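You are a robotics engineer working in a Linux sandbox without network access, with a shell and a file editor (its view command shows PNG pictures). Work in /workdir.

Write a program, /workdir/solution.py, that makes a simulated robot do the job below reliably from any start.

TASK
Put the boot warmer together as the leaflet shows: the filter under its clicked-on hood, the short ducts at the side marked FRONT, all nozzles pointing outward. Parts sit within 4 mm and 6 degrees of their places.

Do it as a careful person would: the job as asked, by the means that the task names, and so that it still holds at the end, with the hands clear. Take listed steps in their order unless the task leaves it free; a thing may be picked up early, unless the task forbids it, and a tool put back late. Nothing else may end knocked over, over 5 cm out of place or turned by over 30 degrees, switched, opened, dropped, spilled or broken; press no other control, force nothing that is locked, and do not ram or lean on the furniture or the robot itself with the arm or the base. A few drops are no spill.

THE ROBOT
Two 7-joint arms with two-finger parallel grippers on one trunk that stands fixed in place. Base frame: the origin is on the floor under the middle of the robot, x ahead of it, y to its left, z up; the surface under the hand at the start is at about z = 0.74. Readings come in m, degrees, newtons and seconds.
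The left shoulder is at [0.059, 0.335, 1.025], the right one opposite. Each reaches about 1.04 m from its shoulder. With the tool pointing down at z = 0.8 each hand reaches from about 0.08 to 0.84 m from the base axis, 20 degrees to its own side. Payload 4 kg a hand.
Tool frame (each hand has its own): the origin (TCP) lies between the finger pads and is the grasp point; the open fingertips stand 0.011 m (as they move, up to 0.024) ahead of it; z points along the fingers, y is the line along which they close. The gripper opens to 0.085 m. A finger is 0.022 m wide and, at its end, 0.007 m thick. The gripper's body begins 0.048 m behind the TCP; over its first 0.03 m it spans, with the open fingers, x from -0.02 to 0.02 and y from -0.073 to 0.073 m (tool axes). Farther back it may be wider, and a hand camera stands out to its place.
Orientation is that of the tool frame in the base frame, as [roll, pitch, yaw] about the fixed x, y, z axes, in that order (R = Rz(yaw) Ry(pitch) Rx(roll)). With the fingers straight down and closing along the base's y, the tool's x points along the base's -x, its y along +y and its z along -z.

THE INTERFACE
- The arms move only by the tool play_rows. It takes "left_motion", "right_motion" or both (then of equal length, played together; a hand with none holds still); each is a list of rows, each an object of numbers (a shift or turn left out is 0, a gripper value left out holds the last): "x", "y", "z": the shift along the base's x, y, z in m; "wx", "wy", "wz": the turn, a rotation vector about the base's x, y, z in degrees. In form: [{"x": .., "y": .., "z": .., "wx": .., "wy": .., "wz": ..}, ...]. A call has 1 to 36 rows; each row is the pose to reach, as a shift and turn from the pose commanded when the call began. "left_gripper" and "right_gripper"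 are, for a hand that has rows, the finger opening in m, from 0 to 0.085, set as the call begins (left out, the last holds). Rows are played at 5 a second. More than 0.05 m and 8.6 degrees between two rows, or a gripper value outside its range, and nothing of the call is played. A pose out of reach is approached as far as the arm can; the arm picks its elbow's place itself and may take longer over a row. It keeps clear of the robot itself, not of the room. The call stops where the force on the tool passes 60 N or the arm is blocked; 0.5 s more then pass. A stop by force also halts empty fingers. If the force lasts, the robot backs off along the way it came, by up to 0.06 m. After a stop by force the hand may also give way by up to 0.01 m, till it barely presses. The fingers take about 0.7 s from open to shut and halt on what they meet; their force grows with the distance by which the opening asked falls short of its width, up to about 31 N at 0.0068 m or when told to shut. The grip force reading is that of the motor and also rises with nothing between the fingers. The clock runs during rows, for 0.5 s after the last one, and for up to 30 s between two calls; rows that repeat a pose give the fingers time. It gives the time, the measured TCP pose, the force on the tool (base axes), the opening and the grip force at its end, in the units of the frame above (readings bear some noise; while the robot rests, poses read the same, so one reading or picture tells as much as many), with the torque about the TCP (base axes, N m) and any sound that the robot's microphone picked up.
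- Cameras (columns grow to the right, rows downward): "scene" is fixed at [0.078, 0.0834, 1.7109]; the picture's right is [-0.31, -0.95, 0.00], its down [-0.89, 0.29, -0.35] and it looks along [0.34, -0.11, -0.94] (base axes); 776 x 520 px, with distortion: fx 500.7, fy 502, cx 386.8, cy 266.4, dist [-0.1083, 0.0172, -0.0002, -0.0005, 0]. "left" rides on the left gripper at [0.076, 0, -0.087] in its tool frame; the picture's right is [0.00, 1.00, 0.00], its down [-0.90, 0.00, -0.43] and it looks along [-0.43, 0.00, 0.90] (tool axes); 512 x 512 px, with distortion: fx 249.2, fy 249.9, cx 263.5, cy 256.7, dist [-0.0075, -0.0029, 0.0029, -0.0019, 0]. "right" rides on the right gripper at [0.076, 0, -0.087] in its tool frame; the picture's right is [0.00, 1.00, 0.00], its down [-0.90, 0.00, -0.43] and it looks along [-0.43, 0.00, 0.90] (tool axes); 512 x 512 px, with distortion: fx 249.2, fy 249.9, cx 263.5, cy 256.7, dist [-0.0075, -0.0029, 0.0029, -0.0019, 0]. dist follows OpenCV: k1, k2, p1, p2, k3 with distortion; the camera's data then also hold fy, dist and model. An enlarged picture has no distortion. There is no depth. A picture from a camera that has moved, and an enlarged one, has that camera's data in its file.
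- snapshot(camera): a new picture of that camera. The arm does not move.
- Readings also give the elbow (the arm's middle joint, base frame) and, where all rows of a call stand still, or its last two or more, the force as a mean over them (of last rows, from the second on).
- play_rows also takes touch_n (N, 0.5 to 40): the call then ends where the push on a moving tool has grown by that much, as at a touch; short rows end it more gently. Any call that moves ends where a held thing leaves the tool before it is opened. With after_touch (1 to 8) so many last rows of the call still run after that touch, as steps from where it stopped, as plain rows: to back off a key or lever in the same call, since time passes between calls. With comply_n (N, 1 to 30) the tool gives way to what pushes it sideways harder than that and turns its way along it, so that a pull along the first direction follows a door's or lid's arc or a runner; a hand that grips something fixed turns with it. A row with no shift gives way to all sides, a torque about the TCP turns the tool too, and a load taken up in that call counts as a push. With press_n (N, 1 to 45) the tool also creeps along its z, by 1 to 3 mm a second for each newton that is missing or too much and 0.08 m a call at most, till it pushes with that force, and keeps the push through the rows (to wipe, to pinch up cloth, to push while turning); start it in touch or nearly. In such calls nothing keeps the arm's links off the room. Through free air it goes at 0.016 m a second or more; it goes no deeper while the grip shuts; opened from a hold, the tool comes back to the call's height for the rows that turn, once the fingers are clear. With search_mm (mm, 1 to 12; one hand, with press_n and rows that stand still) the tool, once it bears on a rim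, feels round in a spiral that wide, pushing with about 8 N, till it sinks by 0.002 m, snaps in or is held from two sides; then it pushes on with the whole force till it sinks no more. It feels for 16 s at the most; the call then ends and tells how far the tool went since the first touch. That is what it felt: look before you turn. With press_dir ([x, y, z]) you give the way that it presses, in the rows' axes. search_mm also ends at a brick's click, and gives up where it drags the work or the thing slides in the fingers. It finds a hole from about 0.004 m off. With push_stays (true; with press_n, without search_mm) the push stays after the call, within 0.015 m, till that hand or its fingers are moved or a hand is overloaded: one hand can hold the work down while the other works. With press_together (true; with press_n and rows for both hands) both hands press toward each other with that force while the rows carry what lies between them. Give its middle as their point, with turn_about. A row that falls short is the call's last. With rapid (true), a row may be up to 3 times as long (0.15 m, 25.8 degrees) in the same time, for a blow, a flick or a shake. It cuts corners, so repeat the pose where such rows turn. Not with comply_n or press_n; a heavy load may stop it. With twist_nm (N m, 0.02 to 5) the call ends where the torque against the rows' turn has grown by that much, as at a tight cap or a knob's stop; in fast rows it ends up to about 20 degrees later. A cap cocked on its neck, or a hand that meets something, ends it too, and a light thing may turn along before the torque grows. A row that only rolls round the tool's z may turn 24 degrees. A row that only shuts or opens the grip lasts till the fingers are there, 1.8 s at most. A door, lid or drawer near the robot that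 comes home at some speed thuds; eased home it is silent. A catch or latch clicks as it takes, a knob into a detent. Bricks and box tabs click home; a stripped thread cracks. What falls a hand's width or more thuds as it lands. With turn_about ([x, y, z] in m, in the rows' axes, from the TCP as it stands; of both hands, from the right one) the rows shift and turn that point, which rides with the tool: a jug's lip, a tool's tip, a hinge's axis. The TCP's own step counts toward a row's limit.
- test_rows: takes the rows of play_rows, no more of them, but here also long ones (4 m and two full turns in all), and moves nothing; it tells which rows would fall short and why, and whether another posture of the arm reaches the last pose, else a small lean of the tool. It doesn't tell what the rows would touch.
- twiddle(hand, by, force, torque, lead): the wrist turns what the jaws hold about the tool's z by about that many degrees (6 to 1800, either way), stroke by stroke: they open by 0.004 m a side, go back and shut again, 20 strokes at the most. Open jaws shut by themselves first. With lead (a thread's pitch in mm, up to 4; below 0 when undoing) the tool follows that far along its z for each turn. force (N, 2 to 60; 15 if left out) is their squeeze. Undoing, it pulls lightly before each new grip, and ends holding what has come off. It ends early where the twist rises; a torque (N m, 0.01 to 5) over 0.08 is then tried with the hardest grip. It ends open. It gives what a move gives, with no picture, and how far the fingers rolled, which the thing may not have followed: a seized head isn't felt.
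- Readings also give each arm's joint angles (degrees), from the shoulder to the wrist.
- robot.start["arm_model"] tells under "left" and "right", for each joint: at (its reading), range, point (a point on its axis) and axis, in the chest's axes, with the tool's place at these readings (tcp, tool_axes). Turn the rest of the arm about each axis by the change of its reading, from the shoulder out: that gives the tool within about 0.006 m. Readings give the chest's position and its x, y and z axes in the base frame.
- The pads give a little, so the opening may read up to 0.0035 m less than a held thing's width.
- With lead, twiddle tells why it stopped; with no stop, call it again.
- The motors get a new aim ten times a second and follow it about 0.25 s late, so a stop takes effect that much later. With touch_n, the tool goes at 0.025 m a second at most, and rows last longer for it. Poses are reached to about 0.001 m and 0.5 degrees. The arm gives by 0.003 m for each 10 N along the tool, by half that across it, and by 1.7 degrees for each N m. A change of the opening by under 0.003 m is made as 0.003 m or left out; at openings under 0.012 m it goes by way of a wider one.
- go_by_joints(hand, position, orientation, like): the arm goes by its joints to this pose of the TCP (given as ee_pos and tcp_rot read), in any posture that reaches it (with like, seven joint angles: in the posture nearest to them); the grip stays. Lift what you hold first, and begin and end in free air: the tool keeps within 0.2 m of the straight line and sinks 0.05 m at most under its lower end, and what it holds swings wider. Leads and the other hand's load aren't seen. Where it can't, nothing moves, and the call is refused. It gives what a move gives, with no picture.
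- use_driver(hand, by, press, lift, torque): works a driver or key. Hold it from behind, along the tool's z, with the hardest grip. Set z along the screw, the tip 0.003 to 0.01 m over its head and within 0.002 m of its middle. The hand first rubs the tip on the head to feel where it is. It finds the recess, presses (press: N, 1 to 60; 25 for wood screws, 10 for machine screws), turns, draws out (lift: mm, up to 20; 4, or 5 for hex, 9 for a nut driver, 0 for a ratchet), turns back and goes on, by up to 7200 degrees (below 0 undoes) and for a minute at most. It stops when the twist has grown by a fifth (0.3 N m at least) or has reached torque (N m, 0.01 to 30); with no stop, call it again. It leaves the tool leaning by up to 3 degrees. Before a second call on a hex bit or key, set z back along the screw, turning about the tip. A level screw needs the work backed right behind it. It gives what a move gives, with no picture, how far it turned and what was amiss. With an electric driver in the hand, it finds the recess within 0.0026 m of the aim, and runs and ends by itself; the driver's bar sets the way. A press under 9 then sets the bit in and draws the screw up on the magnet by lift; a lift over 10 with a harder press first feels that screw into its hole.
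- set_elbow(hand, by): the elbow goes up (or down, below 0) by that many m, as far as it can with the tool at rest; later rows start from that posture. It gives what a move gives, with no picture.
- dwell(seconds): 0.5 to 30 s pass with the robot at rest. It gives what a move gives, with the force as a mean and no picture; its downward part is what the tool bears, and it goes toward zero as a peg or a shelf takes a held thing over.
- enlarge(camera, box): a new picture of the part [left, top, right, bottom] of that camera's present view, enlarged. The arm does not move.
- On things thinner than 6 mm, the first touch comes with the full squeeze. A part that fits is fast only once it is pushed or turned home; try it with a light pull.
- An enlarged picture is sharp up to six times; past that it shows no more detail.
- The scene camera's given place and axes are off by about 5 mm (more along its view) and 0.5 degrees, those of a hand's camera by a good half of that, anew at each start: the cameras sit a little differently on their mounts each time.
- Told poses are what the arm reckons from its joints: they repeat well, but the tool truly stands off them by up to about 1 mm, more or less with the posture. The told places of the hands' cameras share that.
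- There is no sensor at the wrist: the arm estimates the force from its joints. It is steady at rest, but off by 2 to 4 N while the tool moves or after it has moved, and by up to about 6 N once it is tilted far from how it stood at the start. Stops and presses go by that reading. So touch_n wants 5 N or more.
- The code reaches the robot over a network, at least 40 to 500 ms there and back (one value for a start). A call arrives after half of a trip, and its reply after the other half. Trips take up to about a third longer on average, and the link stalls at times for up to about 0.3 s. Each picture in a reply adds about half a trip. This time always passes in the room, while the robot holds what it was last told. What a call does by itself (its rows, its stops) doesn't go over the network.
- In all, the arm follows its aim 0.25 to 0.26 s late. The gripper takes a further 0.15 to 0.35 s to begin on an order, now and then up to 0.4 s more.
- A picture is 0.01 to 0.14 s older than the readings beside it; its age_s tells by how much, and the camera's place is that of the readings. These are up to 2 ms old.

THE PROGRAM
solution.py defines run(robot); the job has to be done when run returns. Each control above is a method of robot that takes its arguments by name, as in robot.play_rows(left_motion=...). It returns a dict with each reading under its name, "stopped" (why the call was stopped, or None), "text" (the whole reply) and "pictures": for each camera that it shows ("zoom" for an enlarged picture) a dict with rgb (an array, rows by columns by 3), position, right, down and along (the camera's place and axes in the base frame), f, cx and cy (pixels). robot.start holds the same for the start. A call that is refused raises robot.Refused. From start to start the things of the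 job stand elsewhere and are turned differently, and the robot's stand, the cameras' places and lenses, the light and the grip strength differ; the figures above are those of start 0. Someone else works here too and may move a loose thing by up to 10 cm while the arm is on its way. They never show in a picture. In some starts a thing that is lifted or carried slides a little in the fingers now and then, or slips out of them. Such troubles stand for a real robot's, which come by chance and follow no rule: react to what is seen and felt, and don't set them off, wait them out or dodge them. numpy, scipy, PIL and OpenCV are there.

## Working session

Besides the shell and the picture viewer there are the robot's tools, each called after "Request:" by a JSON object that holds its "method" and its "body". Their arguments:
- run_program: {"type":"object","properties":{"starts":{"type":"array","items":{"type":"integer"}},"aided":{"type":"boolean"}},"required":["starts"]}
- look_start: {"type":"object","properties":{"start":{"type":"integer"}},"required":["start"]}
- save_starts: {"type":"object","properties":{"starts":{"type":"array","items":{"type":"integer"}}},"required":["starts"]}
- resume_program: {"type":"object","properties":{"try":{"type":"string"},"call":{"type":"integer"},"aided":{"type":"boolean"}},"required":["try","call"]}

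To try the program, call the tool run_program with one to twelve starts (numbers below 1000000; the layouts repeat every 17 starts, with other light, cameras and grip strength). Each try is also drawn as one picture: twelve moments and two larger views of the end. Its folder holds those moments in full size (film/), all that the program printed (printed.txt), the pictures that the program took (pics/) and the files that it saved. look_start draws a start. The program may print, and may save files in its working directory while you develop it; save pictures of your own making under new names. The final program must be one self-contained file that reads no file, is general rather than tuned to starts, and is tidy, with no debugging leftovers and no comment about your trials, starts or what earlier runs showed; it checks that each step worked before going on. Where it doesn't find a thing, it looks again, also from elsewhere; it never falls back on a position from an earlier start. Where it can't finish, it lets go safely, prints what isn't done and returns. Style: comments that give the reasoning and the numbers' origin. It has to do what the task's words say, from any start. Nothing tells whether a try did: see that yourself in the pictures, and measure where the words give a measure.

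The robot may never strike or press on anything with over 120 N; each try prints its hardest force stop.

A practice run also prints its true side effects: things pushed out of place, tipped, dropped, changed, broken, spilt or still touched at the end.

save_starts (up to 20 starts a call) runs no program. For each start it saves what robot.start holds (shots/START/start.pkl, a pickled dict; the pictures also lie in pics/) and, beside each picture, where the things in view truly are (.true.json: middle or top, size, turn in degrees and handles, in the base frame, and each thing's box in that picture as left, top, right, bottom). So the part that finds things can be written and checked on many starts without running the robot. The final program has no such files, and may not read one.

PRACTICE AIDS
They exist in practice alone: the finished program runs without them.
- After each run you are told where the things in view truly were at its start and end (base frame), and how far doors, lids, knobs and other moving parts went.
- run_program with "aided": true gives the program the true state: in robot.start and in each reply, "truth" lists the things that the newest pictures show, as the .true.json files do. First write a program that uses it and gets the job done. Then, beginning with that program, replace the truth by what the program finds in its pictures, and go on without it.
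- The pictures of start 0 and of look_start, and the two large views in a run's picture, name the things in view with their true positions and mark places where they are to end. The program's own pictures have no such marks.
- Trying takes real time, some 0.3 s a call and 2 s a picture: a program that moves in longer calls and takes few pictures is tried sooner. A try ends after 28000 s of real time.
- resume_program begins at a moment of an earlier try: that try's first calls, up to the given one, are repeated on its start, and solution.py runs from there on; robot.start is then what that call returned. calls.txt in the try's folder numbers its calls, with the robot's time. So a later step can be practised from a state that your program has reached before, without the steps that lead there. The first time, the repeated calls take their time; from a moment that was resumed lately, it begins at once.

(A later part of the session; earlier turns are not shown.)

```bash
cd /workdir/dev && cat src/c_scene.py
```

```text
# ---------------------------------------------------------------- finding the things

# The leaflet's order: (kind, place on the base in mm, turn). The filter's slot is 34 mm deep,
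# a spigot sinks by its length, and a nozzle at the back is turned round to point outward.
PLACES = ([("filter", (0, 0, BASE_TOP - 34), 0), ("hood", (0, 0, BASE_TOP), 0)]
          + [("long duct" if y > 0 else "short duct", (x, y, BASE_TOP - SPIGOT), 0) for x, y in SOCKETS]
          + [("nozzle", (x, y, BASE_TOP - 2 * SPIGOT + (121 if y > 0 else 66)), 180 if y > 0 else 0)
             for x, y in SOCKETS])
# For each place, the earlier one that it goes onto.
GOES_ON = {1: 0, 6: 2, 7: 3, 8: 4, 9: 5}
# Turns that leave a part looking and working the same.
HALF_TURN = pose_of(rotation=turn(Z, 180))
FILTER_OVER = pose_of(50 * MM * Z, turn(X, 180))
ALIKE = {kind: [np.eye(4), HALF_TURN] for kind in SHAPES}
ALIKE.update(nozzle=[np.eye(4)], filter=[np.eye(4), HALF_TURN, FILTER_OVER, HALF_TURN @ FILTER_OVER])
# The faces that a part can rest on, as the direction in its frame that then points down.
RESTS = {kind: [-Z, X, Y, Z] for kind in SHAPES}
RESTS.update(filter=[-Z, X, Y], nozzle=[-Z, X, -X, Y, (0, -0.93, -0.36), (0, 0.83, 0.55), (0, 0.31, 0.95)])


def seat(base, place):
    kind, position, yaw = PLACES[place]
    return Body(kind, base.pose @ pose_of(np.array(position) * MM, turn(Z, yaw)))


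def resting(kind, down, yaw, middle, level):
    """The part lying with that direction down on a level, its middle over (x, y)."""
    axes = turn(Z, yaw) @ Rotation.align_vectors([-Z], [unit(np.array(down, float))])[0].as_matrix()
    body = Body(kind, pose_of(rotation=axes))
    return body.at(pose_of([*(middle - body.centre[:2]), level - body.corners[:, 2].min()], axes))


def lean_of(body):
    """Degrees by which a part is off upright."""
    return min(np.degrees(np.arccos(np.clip((body.pose @ same)[2, 2], -1, 1))) for same in ALIKE[body.kind])


def offset(body, goal):
    """Distance of the middles and angle between a part and its goal, whichever way round it is."""
    angle = min(apart(body.pose @ same, goal.pose)[1] for same in ALIKE[body.kind])
    return np.linalg.norm(body.centre - goal.centre), angle


class Grid:
    """Square cells over all of the table that the arms can reach; rows run along x."""

    def __init__(self, step):
        self.step, self.origin = step, np.array([0.12, -0.66])
        self.size = (int(0.92 / step), int(1.32 / step))
        self.points = np.stack(np.indices(self.size), -1) * step + self.origin

    def cell(self, points):
        cells = np.rint((points[..., :2] - self.origin) / self.step).astype(int)
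        return tuple(np.moveaxis(np.clip(cells, 0, np.array(self.size) - 1), -1, 0))

    def covered(self, points):
        """The cells within the points' convex outline, seen from above."""
        outline = cv2.convexHull(np.column_stack(self.cell(points)[::-1]).astype(np.int32))
        return cv2.fillConvexPoly(np.zeros(self.size, np.uint8), outline, 1) > 0

    def spread(self, heights, radius):
        """For each cell, the greatest height within radius."""
        size = 2 * round(radius / self.step) + 1
        return cv2.dilate(heights, cv2.getStructuringElement(cv2.MORPH_ELLIPSE, (size, size)))

    def headroom(self, bodies, heights):
        """How far the bodies stand over a map of heights."""
        points = np.vstack([carry(body.pose, body.shape.points) for body in bodies])
        return (points[:, 2] - heights[self.cell(points)]).min()


GRID = Grid(4 * MM)
LAYER, LAYERS = 6 * MM, 40


def find_base(views):
    """The base, or None: a white plate 56 mm up with dark holes at the right places."""
    level, shape = TABLE_Z + BASE_TOP * MM, SHAPES["base"]
    labels = np.array([view.onto_plane(view.labels, GRID, level, UNSEEN) for view in views])
    seen = np.maximum((labels != UNSEEN).sum(0), 1)
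    white, table, dark = ((np.isin(labels, which).sum(0) / seen).astype(np.float32)
                          for which in (WHITE, TABLE, (GREY, ORANGE, TEAL)))
    cells = np.stack(np.mgrid[-36:37, -36:37, :1], -1)[:, :, 0] * GRID.step
    guesses = []
    for yaw in range(0, 180, 4):
        x, y = abs(cells @ turn(Z, yaw) / MM)[..., :2].transpose(2, 0, 1)
        holes = (abs(x - SOCKET_X) < 11) & (abs(y - SOCKET_Y) < 17) | (x < 6) & (y < 28)
        top, rim = (x < 98) & (y < 76) & ~holes, (x < 116) & (y < 94) & ((x > 102) | (y > 80))
        holes, top, rim = (mask / mask.sum() for mask in (holes, top, rim))
        score = (cv2.filter2D(white, -1, top - holes / 2 - rim / 2) + cv2.filter2D(dark, -1, holes / 2)
                 - cv2.filter2D(table, -1, top + holes))
        cell = np.unravel_index(score.argmax(), score.shape)
        guesses.append((score[cell], yaw, GRID.points[cell]))
    score, yaw, middle = max(guesses, key=lambda guess: guess[0])
    # A blank sheet such as the leaflet scores under 0.4, the base with every part on it over 0.5.
    if score < 0.45:
        return None
    return fit(Body("base", pose_of([*middle, TABLE_Z], turn(Z, yaw)), shape), views, [], STANDING,
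               [(8, False), (5, False), (3, False), (2, False)])[0]


def face_front(base, views):
    """The base with its -y toward the dark FRONT label, or None if the label doesn't show."""
    strip = np.array(box(np.linspace(-20, 20, 15), (-3, 0, 3), (0,)))
    contrasts = []
    for way in ALIKE["base"]:
        ratios = []
        for view in views:
            # The label's place is compared with the white beside it, which shares its light and shade.
            spots = [view.project(carry(base.pose @ way, (LABEL + shift * Y + strip) * MM))[0] for shift in (0, 13)]
            pixels = np.array(spots, np.float32)
            labels = cv2.remap(view.labels, pixels, None, cv2.INTER_NEAREST, borderValue=UNSEEN)
            light = np.median(cv2.remap(view.rgb[..., 1], pixels, None, cv2.INTER_LINEAR), axis=1)
            if (labels != UNSEEN).all() and (labels[1] == WHITE).mean() > 0.8:
                ratios.append(light[0] / light[1])
        contrasts.append(np.median(ratios) if ratios else np.nan)
    front = np.argmin(contrasts)
    return base.at(base.pose @ ALIKE["base"][front]) if contrasts[1 - front] - contrasts[front] > 0.15 else None


def turned_like(body, like):
    """Of the body's poses that look the same, the one nearest to like's."""
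    return min((body.at(body.pose @ same) for same in ALIKE[body.kind]), key=lambda way: apart(way.pose, like.pose)[1])


def colour_volume(views, colour, known):
    """For cells stacked over the table: 1 where all views show that colour, down to -1 where they show the table."""
    votes = np.zeros((LAYERS, *GRID.size), np.float32)
    seen = np.zeros_like(votes)
    for view in views:
        evidence = np.select([view.labels == colour, view.labels == TABLE, view.labels == WHITE,
                              view.labels == OTHER, view.labels == UNSEEN], [1, -2, -0.5, -0.5, np.nan], 0)
        for body in known[1:]:
            evidence[view.silhouette(body, 3 * MM) & (view.labels != UNSEEN)] = 0
        evidence = evidence.astype(np.float32)
        for layer in range(len(votes)):
            plane = view.onto_plane(evidence, GRID, TABLE_Z + (layer + 0.5) * LAYER, np.nan)
            votes[layer] += np.nan_to_num(plane)
            seen[layer] += ~np.isnan(plane)
    return np.clip(votes / np.maximum(seen, 2), -1, 1)


@functools.cache
def probes(kind):
    """Points just inside a part's skin and just outside it."""
    shape = SHAPES[kind]
    points = shape.centre + np.random.default_rng(0).uniform(-1, 1, (40000, 3)) * (shape.radius + 10 * MM)
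    depth = shape.distance(points) / MM
    return points[(depth > -6) & (depth < -2)][:70], points[(depth > 4) & (depth < 10)][:70]


def guesses_at(volume, cell, kinds, level):
    """The few resting poses near that cell that suit the volume best and differ clearly."""
    shifts = np.mgrid[-10:11, -10:11].reshape(2, -1, 1)
    ranked = []
    for kind in kinds:
        for down, yaw in itertools.product(RESTS[kind], range(0, 360, 15)):
            body = resting(kind, down, yaw, GRID.points[cell], level)
            means = []
            for points in probes(kind):
                points = carry(body.pose, points)
                points = points[points[:, 2] > level]
                layers = np.minimum((points[:, 2] - TABLE_Z) // LAYER, len(volume) - 1).astype(int)
                rows, columns = (np.clip(c + s, 0, n - 1) for c, s, n in zip(GRID.cell(points), shifts, GRID.size))
                means.append(volume[layers, rows, columns].mean(1))
            # Inside counts for more: seen from above, the volume trails off over and under a part.
            score = means[0] - 0.5 * means[1] + 0.1 * (lean_of(body) < 1)
            ranked.append((score.max(), body.at(shifted(body.pose, [*shifts[:, score.argmax(), 0] * GRID.step, 0]))))
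    ranked.sort(key=lambda entry: -entry[0])
    guesses = []
    for score, body in ranked:
        if len(guesses) == 12 or score < max(0.3, ranked[0][0] - 0.35):
            break
        if all(guess.kind != body.kind or offset(guess, body)[1] > 35 for guess in guesses):
            guesses.append(body)
    return guesses


def slack_of(body):
    """A standing part has only x, y and its turn free; a fallen one may also lie aslant."""
    return STANDING if lean_of(body) < 1 else (20, 20, 3, 5, 5, 20)


# Real parts score 0.65 to 0.9 in a survey, chance likenesses among other things up to 0.57.
SURE, LIKELY = 0.7, 0.6


def identify(guesses, views, known):
    """The fitted guess that the views bear out best, after its score."""
    best = (0, None)
    # A glossy side that mirrors the table or a nozzle misleads the rough fit, so edges alone are tried too.
    for aslant, rounds in ((False, ROUGH), (False, [(5, False), (3, False)]), (True, ROUGH * 2)):
        for guess in guesses:
            body = fit(guess, views, known, FREE if aslant else slack_of(guess), rounds + FINE[:2])[0]
            (score, area), gap = agreement(body, views, known), body.clearance(known)
            # Parts mostly stand, and lie aslant only if they lean on something.
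            score += 0.03 * (lean_of(body) < 1) - 0.08 * (aslant and gap > 3 * MM)
            # 1500 mm2 is about one whole view of the smallest part; nothing lies inside another thing.
            if score > best[0] and area > 1500 and gap > -3 * MM and body.corners[:, 2].min() > TABLE_Z - 5 * MM:
                best = (score, body)
        if best[0] > SURE:
            break
    return best


def find_parts(views, known):
    """The loose parts, given the base (first) and the parts that sit on it."""
    known, first_loose = list(known), len(known)
    to_base = inverse(known[0].pose)
    on_base = (abs(GRID.points @ to_base[:2, :2].T + to_base[:2, 3]) < SHAPES["base"].corners[:, :2].max(0)).all(-1)
    # Parts stand on the table; dark things on the floor or drawn on the leaflet have none around them.
    table = np.any([view.onto_plane(view.labels, GRID, TABLE_Z) == TABLE for view in views], axis=0) | on_base
    amid_table = np.clip(4 * ndimage.uniform_filter(table.astype(float), 27) - 0.8, 0, 1)

    def wanted(colour):
        return [kind for kind in COLOUR if COLOUR[kind] == colour
                and sum(place[0] == kind for place in PLACES) > sum(body.kind == kind for body in known)]

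    @functools.cache
    def evidence(colour, count):
        """The colour's volume and, from above, its peaks, which wide areas of it (the floor) don't give."""
        volume = colour_volume(views, colour, known[:count])
        volume[:int(BASE_TOP * MM / LAYER), on_base] = -1
        peaks = ndimage.gaussian_filter(np.maximum(volume, 0), 1.5).max(0)
        return volume, (peaks - 0.5 * ndimage.uniform_filter(peaks, 35)) * amid_table

    def examine(colour, cell, needed):
        level = TABLE_Z + on_base[cell] * BASE_TOP * MM
        score, body = identify(guesses_at(evidence(colour, len(known))[0], cell, wanted(colour), level), views, known)
        if score > needed:
            known.append(body)
        return score

    # Grey comes last: by then the dark slits and panels of the others are accounted for.
    for colour in (ORANGE, TEAL, GREY):
        tried, doubtful = np.zeros(GRID.size, bool), []
        while wanted(colour) and len(doubtful) < 20:
            peaks = np.where(tried, 0, evidence(colour, len(known))[1])
            if peaks.max() < 0.12:
                break
            cell = np.unravel_index(peaks.argmax(), GRID.size)
            score = examine(colour, cell, SURE)
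            if score <= SURE:
                doubtful.append((score, cell))
                tried |= np.linalg.norm(GRID.points - GRID.points[cell], axis=-1) < 35 * MM
        for _, cell in sorted(doubtful, reverse=True)[:6]:
            if wanted(colour):
                examine(colour, cell, LIKELY)
    return known[first_loose:]


def find_seated(views, base, expected):
    """The parts that sit in their places, by place; those expected count as hiding others at first."""
    seated = {place: seat(base, place) for place in expected}
    for _ in range(2):
        found = {}
        for place in range(len(PLACES)):
            others = [base] + [body for other, body in seated.items() if other != place and (place, other) != (1, 0)]
            body = seated_fit(seat(base, place), views, others)
            if body:
                found[place] = body
        # What a part sits on may be hidden under it.
        seated = {GOES_ON[place]: seat(base, GOES_ON[place]) for place in found if place in GOES_ON} | found
    return seated


def seated_fit(goal, views, others):
    """The part as it sits at its goal, or None if the views don't show it within 3 mm and 4 degrees."""
    body = fit(goal, views, others, (2, 2, 2, 2, 2, 3), [(3, False)] + FINE)[0]
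    score, area = agreement(body, views, others)
    distance, angle = offset(body, goal)
    if score > 0.55 and area > 400 and distance < 3 * MM and angle < 4:
        return fit(goal, views, others, (1, 1, 0.05, 0.05, 0.05, 1.5), FINE)[0]
    return None


def refit(body, views, others, needed=0.55):
    """The body as these close views show it, which has to be about where it was thought to be.

    Edges alone are the surer guide from nearby; colour reaches farther, but a glossy side can mirror the table.
    """
    fits = [fit(body, views, others, slack_of(body), rounds + FINE)[0]
            for rounds in ([(3, False), (2.5, False)], [(6, False), (3, False)], [(6, True), (3, True), (2.5, False)])]
    score, fitted = max(((agreement(fitted, views, others)[0], fitted) for fitted in fits), key=lambda entry: entry[0])
    distance, angle = offset(fitted, body)
    if score < needed or distance > 12 * MM or angle > 20:
        raise Trouble(f"the {body.kind} is not as it was thought to be")
    return fitted


def held_fit(known, tool, own, side, others):
    """A held part as it now sits, given where it sat; None if the two views don't show it.

    Between the pads it can tip, and slide down or along the fingers. The hand's own view says little about a slide,
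    and the other hand's view is off by a millimetre or two, so the height alone is taken from that.
    """
    axes, best = upright(tool)[:3, :3], (0.55, None)
    ways = [-Z] if tool[2, 2] < -0.99 else [-Z, tool[:3, 2]]
    for tips in ([0], [8, -8], [16, -16, 26, -26]):
        for tip, way, slide in itertools.product(tips, ways, (0, 6, 12, 18, 24, 30, -6)):
            tipped = known.at(tool @ pose_of(rotation=turn(Y, tip)) @ inverse(tool) @ known.pose)
            seen = fit(known.at(shifted(tipped.pose, slide * MM * way)), [side], others,
                       (1.5, 1.5, 3, 1, 1 + abs(tip) / 4, 1), [(3, False)] + FINE, axes)[0]
            rise = (seen.centre - tipped.centre)[2]
            if tip or abs(rise) > 3 * MM:
                guess, slack = known.at(shifted(tipped.pose, way * rise / way[2])), (2.5, 1.5, 0.5, 0.7, 4, 0.7)
            else:
                guess, slack = known, (1.5, 1.5, 0.05, 0.5, 0.5, 0.5)
            body = fit(guess, [own], others, slack, [(2.5, False)] + FINE, axes)[0]
            # The fingers may hide a small part from the other hand, whose view then counts for less.
            borne_out, area = agreement(seen, [side], others)
            score = np.average([edges_in_place(body, [own], others), borne_out], weights=[1, min(area / 300, 1)])
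            # The scores waver by some 0.05, and a change has to show more clearly than that.
            score -= 0.04 * (guess is not known) + 0.06 * bool(tip)
            best = max(best, (score, body), key=lambda entry: entry[0])
        if best[0] > 0.72:
            break
    return best[1]


def aligned(view, base, others):
    """A view from afar, moved so that the base is where it is known to be. Its arm's error comes to 6 mm there."""
    shifts = itertools.product((0, 4 * MM, -4 * MM), repeat=2)
    guesses = [base.at(shifted(base.pose, view.pose[:3, :2] @ shift)) for shift in shifts]
    fits = [fit(guess, [view], others, (3, 3, 3, 0.3, 0.3, 0.5), [(3, False)] + FINE)[0] for guess in guesses]
    seen = max(fits, key=lambda fitted: agreement(fitted, [view], others)[0])
    view.told = base.pose @ inverse(seen.pose) @ view.told
    return view


def right_way_up(part, view, others):
    """From afar a duct looks much the same turned over, and the hood also on its side; a close view tells."""
    if COLOUR[part.kind] != GREY:
        return part
    middle, ways = pose_of(part.shape.centre), [part]
    for rotation in [turn(X, 180)] + [turn(Y, 90), turn(Y, -90)] * (part.kind == "hood"):
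        way = part.at(part.pose @ middle @ pose_of(rotation=rotation) @ inverse(middle))
        way = way.at(shifted(way.pose, (part.corners[:, 2].min() - way.corners[:, 2].min()) * Z))
        ways.append(fit(way, [view], others, slack_of(way), [(3, True), (2.5, False)] + FINE)[0])
    # The scores waver by some 0.05, so a doubt goes to the earlier finding and to a part that stands upright.
    scores = [agreement(way, [view], others)[0] + 0.03 * (way is part) + 0.07 * (lean_of(way) < 1) for way in ways]
    return ways[np.argmax(scores)]


# Of all that stands on the table, only the leaflets (265 mm) are higher than the next kit's post.
TALLEST, LEAFLET = 165 * MM, 265 * MM


def largest_patch(mask, counted=True):
    patches = ndimage.label(mask)[0]
    return patches == 1 + np.bincount((patches * counted).ravel(), minlength=2)[1:].argmax()


def foreign_heights(suspect, table, base):
    """How high other things (the leaflets, the next kit) may stand, given the cells that they may fill; else 0."""
    # The table is convex. What is under 24 mm wide is deep shade between the parts.
    ground = ndimage.binary_erosion(GRID.covered(GRID.points[table]), iterations=3)
    ground &= ndimage.binary_opening(suspect[0], np.ones((6, 6)))
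    # Room that has a thing behind it in every view is never seen to be free, so the heights are capped.
    heights = np.minimum(np.cumprod(suspect, axis=0).sum(0) * LAYER, TALLEST)
    leaflet = largest_patch(ground, np.linalg.norm(GRID.points - base.centre[:2], axis=-1) < 0.3)
    if leaflet.sum() * GRID.step ** 2 > 0.02:
        # It leans back at 60 degrees from its foot, the side of its outline that faces the base.
        sides = ConvexHull(GRID.points[leaflet]).equations
        foot = sides[(sides @ [*base.centre[:2], 1]).argmax()]
        heights[leaflet] = np.minimum(10 * MM - 1.8 * (GRID.points[leaflet] @ foot[:2] + foot[2]), LEAFLET)
    return GRID.spread(np.where(ground, TABLE_Z + heights, 0), 12 * MM)


class Scene:
    """What stands where: the base, the seated parts by place, the loose ones, and whatever else may be there."""

    def __init__(self, views, far_views, base, before):
        self.base = base
        self.seated = find_seated(views, base, list(before.seated) if before else [])
        self.loose = find_parts(views, [base, *self.seated.values()])
        self.tried = before.tried if before else []  # tool poses of the picks since a part was last seated
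        # What any view sees through each cell, as bits.
        table, known, other = np.uint8([1, 2, 4])
        through = np.zeros((LAYERS, *GRID.size), np.uint8)
        for view in views + far_views:
            bare = cv2.morphologyEx((view.labels == TABLE).astype(np.uint8), cv2.MORPH_OPEN, np.ones((3, 3))) > 0
            bodies = np.any([view.silhouette(body, 3 * MM) for body in self.bodies()], axis=0)
            sights = np.select([view.labels == UNSEEN, bare, bodies], [np.uint8(0), table, known], other)
            for layer in range(LAYERS):
                through[layer] |= view.onto_plane(sights, GRID, TABLE_Z + (layer + 0.5) * LAYER)
        suspect = (through & table == 0) & (through != known)
        # The floor has greenish patches too, but the table is the largest.
        green = ndimage.binary_opening(~suspect[0], iterations=2)
        self.table = ndimage.binary_closing(largest_patch(green), iterations=2)
        self.foreign = foreign_heights(suspect, self.table, base)

    def bodies(self, but=None):
        return [body for body in (self.base, *self.seated.values(), *self.loose) if body is not but]

    def skyline(self):
        """For each cell, the height of the table or of whatever stands within 16 mm of it."""
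        tops = [GRID.covered(body.corners) * body.corners[:, 2].max() for body in self.bodies()]
        return GRID.spread(np.max([*tops, self.foreign], axis=0).clip(TABLE_Z), 16 * MM)

    def move_base(self, base):
        shift = base.pose @ inverse(self.base.pose)
        self.base = base
        self.seated = {place: body.at(shift @ body.pose) for place, body in self.seated.items()}

    def free_spots(self):
        """Up to six middles of bare table, well within reach and as far as may be from everything."""
        bare = self.table & (self.foreign == 0)
        for body in self.bodies():
            bare &= ~GRID.covered(body.corners)
        room = ndimage.distance_transform_edt(bare) * GRID.step
        merit = np.minimum(room, 0.09) - 0.15 * np.linalg.norm(GRID.points - [0.42, self.base.centre[1]], axis=-1)
        merit[room < 0.04] = -np.inf
        spots = []
        while len(spots) < 6 and np.isfinite(merit.max()):
            spots.append(GRID.points[np.unravel_index(merit.argmax(), GRID.size)])
            merit[np.linalg.norm(GRID.points - spots[-1], axis=-1) < 0.06] = -np.inf
        return spots

    def misses_a_part(self, view, held):
        """Whether the view shows mostly table where it should show a loose part."""
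        tallies = [view.tally(part, self.bodies(but=part) + held)[0] for part in self.loose]
        return any(on.sum() > 800 and on[TABLE] > 0.6 * on.sum() for on in tallies)

    def stray_area(self, view, held):
        """Area (mm2) of the largest patch of a part's colour where the view should show bare table."""
        stray = np.isin(view.labels, (GREY, TEAL, ORANGE))
        for body in self.bodies() + held:
            stray &= ~view.silhouette(body, 5 * MM)
        rows, columns = np.nonzero(stray)
        rays = np.c_[(np.c_[columns, rows] - view.middle) / view.focal, np.ones(len(rows))] @ view.pose[:3, :3].T
        eye, fall = view.pose[:3, 3], np.minimum(rays[:, 2], -0.01)
        for height in np.arange(TABLE_Z, eye[2], 2 * LAYER):
            hidden = self.foreign > height if height > TABLE_Z else ~ndimage.binary_erosion(self.table, iterations=2)
            stray[rows, columns] &= ~hidden[GRID.cell(eye + rays * ((height - eye[2]) / fall)[:, None])]
        # No part is under 14 mm wide, so thinner strips, as along the table's edge, don't count.
        pixel = (eye[2] - TABLE_Z) / view.focal / MM
        disc = cv2.getStructuringElement(cv2.MORPH_ELLIPSE, (int(12 / pixel) | 1,) * 2)
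        stray = cv2.morphologyEx(stray.astype(np.uint8), cv2.MORPH_OPEN, disc)
        return cv2.connectedComponentsWithStats(stray)[2][1:, cv2.CC_STAT_AREA].max(initial=0) * pixel ** 2
```

```bash
cd /workdir/dev && cat src/f_job.py
```

```text
# ---------------------------------------------------------------- the job

# Survey stations of the left hand, mirrored for the right: (x and y from the base, heading, tilt).
# Their different headings are what tells a camera's own error from the base's place.
STATIONS = [(-0.15, 0.14, 205, 12), (-0.07, 0.03, -10, 0), (0.02, 0.19, 80, 5)]
FURTHER_STATIONS = [(0.12, 0.25, 150, 25), (-0.08, 0.33, 210, 10), (-0.25, 0.25, 100, -5), (-0.2, 0.02, 215, 0)]
# While the base has not been seen, the stations are laid round the middle of what both arms reach.
MID_REACH = (0.55, 0)
# How far each part has to sink from its first possible touch.
SINKS = {"filter": 34 * MM, "hood": 16 * MM, "long duct": SPIGOT * MM, "short duct": SPIGOT * MM, "nozzle": SPIGOT * MM}
# A held part is measured this far over its first touch, which leaves room for it to have slid down.
HOVER = 28 * MM
HOOD = 1  # its number among the places


class Job:
    def __init__(self, robot):
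        self.link = Link(robot)
        self.arms = {side: Arm(self.link, side) for side in SIDE}
        self.scene = None
        self.calibrated = False
        self.plan = None  # the carry that is under way
        self.refuge = None  # where on the table its part can be put if that fails
        self.alarms = 0  # surveys called for by the surroundings since a part was last seated
        self.hood_tries = 0

    # ---- getting about and looking

    def other(self, arm):
        return next(other for other in self.arms.values() if other is not arm)

    def look(self, arm, *bodies):
        hands = [hand_body(each.tool, each.gap) for each in self.arms.values()]
        return View(arm.picture_of(*bodies), arm.camera, hands)

    def park(self, arm):
        """Beside the robot, out of the other arm's way."""
        pose = hand_down([0.4, 0.6 * SIDE[arm.side], HIGH], 0)
        if apart(arm.tool, pose)[0] > 10 * MM:
            arm.swing_over(pose)

    def come_to(self, arm, tool, back, gap):
        """Bring the empty hand down, and along its fingers till it is back short of a pose among the things."""
        stand_off, goal = drawn_back(tool, max(back, STAND_OFF)), drawn_back(tool, back)
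        arm.swing_over(stand_off)
        # Anything may have been moved, so the hand goes down among the things only after a look, and by feel.
        arm.travel(stand_off, self.scene.skyline().clip(TABLE_Z + TALLEST))
        self.check_surroundings(arm)
        arm.follow(line_between(arm.tool, stand_off) + line_between(stand_off, goal) + [goal] * 2, gap, touch_n=15)

    def tour(self, middle, stations, base=None):
        """Whole views from the stations round middle and, if the base is given, enlarged ones of it."""
        whole, enlarged = [], []
        for arm in sorted(self.arms.values(), key=lambda arm: abs(arm.tool[1, 3] - middle[1])):
            sign = SIDE[arm.side]
            self.park(self.other(arm))
            for x, y, heading, tilt in stations:
                # A view from short of the station serves as well.
                with contextlib.suppress(Trouble):
                    arm.swing_over(hand_down([middle[0] + x, middle[1] + sign * y, HIGH], sign * heading, tilt))
                if arm.gap < 0.08:
                    arm.set_gap(0.085)
                whole.append(self.look(arm))
                if base:
                    enlarged.append(self.look(arm, base))
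        return whole, enlarged

    def far_views(self):
        """From the parking places: too coarse for the parts, but they show what stands beside them."""
        for arm in self.arms.values():
            self.park(arm)
        return [self.look(arm) for arm in self.arms.values()]

    def calibrate(self):
        """Correct the cameras' mounts by the base and by their own finger pads; returns the whole views taken."""
        cameras = [arm.camera for arm in self.arms.values()]
        for camera in cameras:
            camera.error = np.zeros(6)
        views = [self.look(arm) for arm in self.arms.values()]
        base = find_base(views) or find_base(self.tour(MID_REACH, STATIONS + FURTHER_STATIONS)[0])
        if base is None:
            raise Trouble("the base is not to be seen")
        pads = []
        for arm in self.arms.values():
            arm.set_gap(0.03)
            body = pads_body(arm.tool, arm.gap)
            pads.append((View(arm.picture_of(body), arm.camera, []), body))
        whole, enlarged = self.tour(base.centre, STATIONS, base)
        rounds = [(7, False), (4, False), (2, False)] + FINE
        base = fit(base, enlarged, [], STANDING, rounds, cameras=cameras)[0]
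        # From that far, a camera's shift and its tilt look alike; the pads, close by, tell them apart.
        for view, body in pads:
            line_up_camera(view, body)
        base = fit(base, enlarged, [], STANDING, rounds, cameras=cameras, fixed=pads)[0]
        # The arms' own errors come to 2 mm at this range; a view that is off by more shows that the base was moved.
        for view in enlarged:
            alone, residue = fit(base, [view], [], STANDING, rounds)
            if residue > 0.4 or apart(alone.pose, base.pose)[0] > 3.5 * MM:
                raise Trouble("the base did not stay in place")
        self.calibrated = True
        return whole

    def survey(self, thorough):
        """Find everything anew. If a part is missing, look again and from more places."""
        for stations in [STATIONS + FURTHER_STATIONS] if thorough else [STATIONS, STATIONS + FURTHER_STATIONS]:
            if self.calibrated:
                views = self.tour(self.scene.base.centre if self.scene else MID_REACH, stations)[0]
            else:
                views = self.calibrate()
            base = find_base(views)
            if base:
                base = fit(base, views, [], STANDING, FINE)[0]
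                # Once parts stand on the base they shade its label.
                base = turned_like(base, self.scene.base) if self.scene else face_front(base, views)
            if base:
                self.scene = Scene(views, self.far_views(), base, self.scene)
                if len(self.scene.seated) + len(self.scene.loose) == len(PLACES):
                    return
        if not base:
            raise Trouble("the base and its FRONT label are not to be seen")

    def check_surroundings(self, arm):
        """Take a whole view, and make sure that nothing in it has been moved.

        A patch that two fresh surveys have not explained is glare or shade, and does not hold the work up.
        """
        view, load = self.look(arm), arm.load()
        # 600 mm2 is a third of the smallest part's top view.
        if self.alarms < 2 and (self.scene.misses_a_part(view, load) or self.scene.stray_area(view, load) > 600):
            self.alarms += 1
            raise Trouble("something seems to have been moved")
        return view

    def side_view(self, arm, body):
        """The other hand's view of a body, with the base in the same picture."""
        base = self.scene.base
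        return aligned(self.look(self.other(arm), body, base), base, self.scene.bodies(but=base) + [body])

    # ---- picking up

    def pick(self, arm, plan):
        """Take the plan's part; returns False if the close look calls for a new plan."""
        scene, part, grip = self.scene, plan.part, plan.grip
        others = scene.bodies(but=part)
        # The last look is from 12 mm short of the part, so that little time is left for it to be moved.
        back = finger_reach(grip.width) - carry(inverse(grip.pose), part.shape.corners)[:, 2].min() + 12 * MM
        scene.tried.append(part.pose @ grip.pose)
        self.come_to(arm, part.pose @ grip.pose, back, opened(grip, SPARE_ON))
        view = self.look(arm, part)
        # From so near, a true fit scores 0.75 and more, and a false one up to 0.6.
        part = right_way_up(refit(part, [view], others, needed=0.65), view, others)
        scene.loose[scene.loose.index(plan.part)] = part
        if offset(part, plan.part)[1] > 25:
            return False
        tool = part.pose @ grip.pose
        arm.settle(drawn_back(tool, back))
        # The force reading wavers as the arm moves, so one early stop is no proof of a touch.
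        if arm.feel_to(tool) > 2 * MM and arm.feel_to(tool) > 2 * MM:
            arm.move(drawn_back(tool, back))
            raise Trouble(f"the hand met something on its way to the {part.kind}")
        arm.settle(tool)
        arm.set_gap(0)
        # The pads give, so the opening reads up to 3.5 mm less than the width.
        if not -4 * MM < arm.gap - grip.width < 2 * MM:
            self.release(arm)
            raise Trouble(f"the fingers did not close on the {part.kind}")
        scene.loose.remove(part)
        arm.held = part.at(inverse(grip.pose))
        arm.follow(line_between(arm.tool, shifted(tool, 30 * MM * Z), step=10 * MM))
        return True

    # ---- putting in place

    def find_held(self, arm, view):
        known = arm.load()[0]
        body = held_fit(known, arm.tool, view, self.side_view(arm, known), self.scene.bodies())
        if body is None:
            raise Trouble(f"cannot see how the {known.kind} sits in the fingers")
        arm.held = known.at(inverse(arm.tool) @ body.pose)

    def seat_goal(self, place, like):
        """The place's goal as last measured, the same way round as like."""
        goal = seat(self.scene.base, place)
        if goal.kind == "nozzle":
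            # A duct has some play in its socket, and the nozzle goes where the duct really is.
            duct = self.scene.seated[GOES_ON[place]]
            goal = goal.at(duct.pose @ inverse(seat(self.scene.base, GOES_ON[place]).pose) @ goal.pose)
        return turned_like(goal, like)

    def measure_seat(self, arm, place, views):
        scene = self.scene
        scene.move_base(refit(scene.base, views, scene.bodies(but=scene.base) + arm.load()))
        if PLACES[place][0] == "nozzle":
            under = GOES_ON[place]
            others = scene.bodies(but=scene.seated[under]) + arm.load()
            scene.seated[under] = fit(seat(scene.base, under), views, others, (1, 1, 0.05, 0.05, 0.05, 1), FINE)[0]

    def line_up(self, arm, goal, height, place=None):
        """Hold the part at that height over its goal; returns the tool pose that would put it there.

        The arm's error changes with its pose, so part and seat are measured again after any large correction.
        """
        for _ in range(4):
            whole, close = self.check_surroundings(arm), self.look(arm, goal, *arm.load())
            if place is not None:
                self.measure_seat(arm, place, [whole, close])
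                goal = self.seat_goal(place, goal)
            self.find_held(arm, close)
            tool = goal.pose @ inverse(arm.held.pose)
            if hand_body(tool, arm.gap).clearance(self.scene.bodies()) < 0.5 * MM:
                raise Trouble(f"the {goal.kind} has slid too far in the fingers")
            distance, angle = apart(arm.tool, shifted(tool, height * Z))
            arm.settle(shifted(tool, height * Z))
            if distance < 15 * MM and angle < 3:
                break
        return tool

    def release(self, arm):
        arm.held = None
        arm.set_gap(min(arm.gap + SPARE_OFF, 0.085))
        arm.move(drawn_back(arm.tool, STAND_OFF), step=15 * MM)

    def insert(self, arm, place, goal):
        scene, sink = self.scene, SINKS[goal.kind]
        if place == HOOD:
            self.link.clicked = False
        arm.travel(shifted(goal.pose @ inverse(arm.held.pose), (sink + HOVER) * Z), scene.skyline())
        for attempt in range(4):
            tool = self.line_up(arm, goal, sink + HOVER, place)
            # The arm yields, so it has to aim some 6 mm too deep for the seat to be felt.
            high = arm.feel_to(shifted(tool, -6 * MM * Z)) - 6 * MM
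            if high > sink - 4 * MM and attempt:
                # Feeling round is for the rim only: on a part that is in, it drags the base along.
                arm.press(10, search_mm=3)
            elif 2.5 * MM < high <= sink - 4 * MM:
                arm.press(12)
            # The part's height in the fingers is known to 3 mm; a part that is this far in drops home by itself.
            # If no seat at all was felt, the base may have been moved away, which a second look will show.
            if arm.tool[2, 3] - tool[2, 3] < 5.5 * MM and (high > -5 * MM or attempt):
                break
            arm.move(at_height(arm.tool, tool[2, 3] + sink + HOVER))
        else:
            raise Trouble(f"the {goal.kind} does not go in")
        if place == HOOD and not self.link.clicked:
            # Beyond some 30 N the hood slides in the fingers.
            arm.press_till_click((12, 20, 27))
        self.release(arm)
        goal = seat(scene.base, place)
        others = [body for body in scene.bodies() if not (place == HOOD and body.kind == "filter")]
        body = seated_fit(goal, [self.look(arm, goal), self.side_view(arm, goal)], others)
        if body is None:
            raise Trouble(f"the {goal.kind} does not sit in its place")
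        scene.seated[place] = body

    def click_hood(self):
        """Push the hood home with the shut fingertips, which can push harder than a grip."""
        scene = self.scene
        top = seat(scene.base, HOOD).corners[:, 2].max()
        others = scene.bodies(but=scene.seated[HOOD])
        tools = [hand_down([*scene.base.centre[:2], top + finger_reach(0)], heading) for heading in range(0, 360, 15)]
        tools = [tool for tool in tools if hand_body(tool, 0).clearance(others) > 4 * MM]
        for side, tool in sorted(itertools.product(SIDE, tools), key=lambda choice: strain(*choice, 10))[:1]:
            arm = self.arms[side]
            self.park(self.other(arm))
            self.come_to(arm, tool, HOVER, 0)
            arm.settle(shifted(tool, HOVER * Z))
            if arm.feel_to(shifted(tool, -6 * MM * Z)) < 12 * MM:
                arm.press_till_click((20, 32, 45))
            arm.move(drawn_back(tool, STAND_OFF))

    def set_down(self, arm, goal):
        """Stand the held part on the table at goal."""
        arm.travel(shifted(goal.pose @ inverse(arm.held.pose), HOVER * Z), self.scene.skyline())
        tool = self.line_up(arm, goal, HOVER)
        if arm.feel_to(shifted(tool, -6 * MM * Z)) > 10 * MM:
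            raise Trouble(f"the {goal.kind} met something over the table")
        self.release(arm)
        self.scene.loose.append(refit(goal, [self.look(arm, goal)], self.scene.bodies()))

    def let_go(self, arm):
        """After trouble: put what the hand holds on table that is seen to be bare, by feel."""
        choices = plans(self.scene, arm.load(), table_goals(self.scene, self.refuge, [-Z]), self.refuge, held=self.plan)
        with contextlib.suppress(Trouble):
            self.park(self.other(arm))
        for goal in itertools.chain([self.refuge], (plan.goal for plan in itertools.islice(choices, 0, 30, 5))):
            with contextlib.suppress(Trouble):
                # What has been moved may be the base with everything on it, so the way leads over that height.
                arm.travel(goal.pose @ inverse(arm.held.pose), self.scene.skyline().clip(0.97))
                labels = self.look(arm).tally(goal, self.scene.bodies() + arm.load()).sum(0)
                if labels[TABLE] >= 0.85 * labels.sum():
                    arm.move(shifted(goal.pose @ inverse(arm.held.pose), 130 * MM * Z))
                    break
            if not arm.held:
                return
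        arm.feel_to(shifted(arm.tool, (TABLE_Z - 15 * MM - arm.load()[0].corners[:, 2].min()) * Z))
        self.release(arm)

    # ---- the order of work

    def next_plan(self, place):
        """What to carry next for this place, and whether it goes there or first to the table."""
        scene = self.scene
        goal = seat(scene.base, place)
        parts = [part for part in scene.loose if part.kind == goal.kind]
        if not parts:
            raise Trouble(f"no {goal.kind} is to be seen")
        in_the_way = [part for part in scene.loose if part.corners[:, 2].min() > TABLE_Z + 15 * MM]
        plan = None if in_the_way else next(plans(scene, parts, [goal], None, SEATING_LEAN), None)
        if plan:
            return plan, True
        neighbours = sorted((part for part in scene.loose if part not in parts),
                            key=lambda part: min(np.linalg.norm(part.centre - body.centre) for body in parts + [goal]))
        for part in in_the_way + parts + neighbours[:3]:
            plan = detour(scene, part, goal if part in parts else None)
            if plan:
                return plan, False
        raise Trouble(f"found no way to take hold of a {goal.kind}")

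    def fill(self, place):
        for _ in range(8):
            self.plan, direct = self.next_plan(place)
            self.refuge = self.plan.part if direct else self.plan.goal
            arm = self.arms[self.plan.side]
            self.other(arm).swing_over(watching_pose(self.other(arm), self.scene, self.plan))
            if not self.pick(arm, self.plan):
                continue
            if direct:
                return self.insert(arm, place, self.plan.goal)
            self.set_down(arm, self.plan.goal)
        raise Trouble(f"the {PLACES[place][0]} could not be brought to its place")

    def secure_hood(self):
        """A hood that doesn't click even under the fingertips sits askew, and is put on anew, twice at most."""
        while not self.link.clicked and self.hood_tries < 3:
            self.click_hood()
            self.hood_tries += 1
            if not self.link.clicked and self.hood_tries < 3:
                self.scene.loose.append(self.scene.seated.pop(HOOD))
                self.fill(HOOD)

    def empty_hands(self):
        for arm in self.arms.values():
            if arm.held:
                self.let_go(arm)

    def work(self):
        """Survey and fill the places until a survey finds them all filled; returns whether one did."""
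        setbacks = 0  # troubles in a row with no part seated in between
        for _ in range(50):
            try:
                self.empty_hands()
                self.survey(thorough=setbacks > 2)
                if len(self.scene.seated) == len(PLACES) and (self.link.clicked or self.hood_tries == 3):
                    return True
                for place in range(len(PLACES)):
                    if place not in self.scene.seated:
                        self.fill(place)
                        self.scene.tried.clear()
                        setbacks = self.alarms = 0
                    if place == HOOD:
                        self.secure_hood()
            except Trouble as trouble:
                print(f"Looking again: {trouble}.")
                setbacks += 1
                if setbacks == 10:
                    break
        return False

    def assemble(self):
        checked = self.work()
        with contextlib.suppress(Trouble):
            self.empty_hands()
        for arm in self.arms.values():
            with contextlib.suppress(Trouble):
                self.park(arm)
        undone = [PLACES[place][0] for place in range(len(PLACES)) if not self.scene or place not in self.scene.seated]
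        undone += ["the hood's click"] * (not self.link.clicked) + ["the last check"] * (not checked)
        print("Not done: " + ", ".join(undone) if undone else "The boot warmer is put together.")


def run(robot):
    Job(robot).assemble()
```

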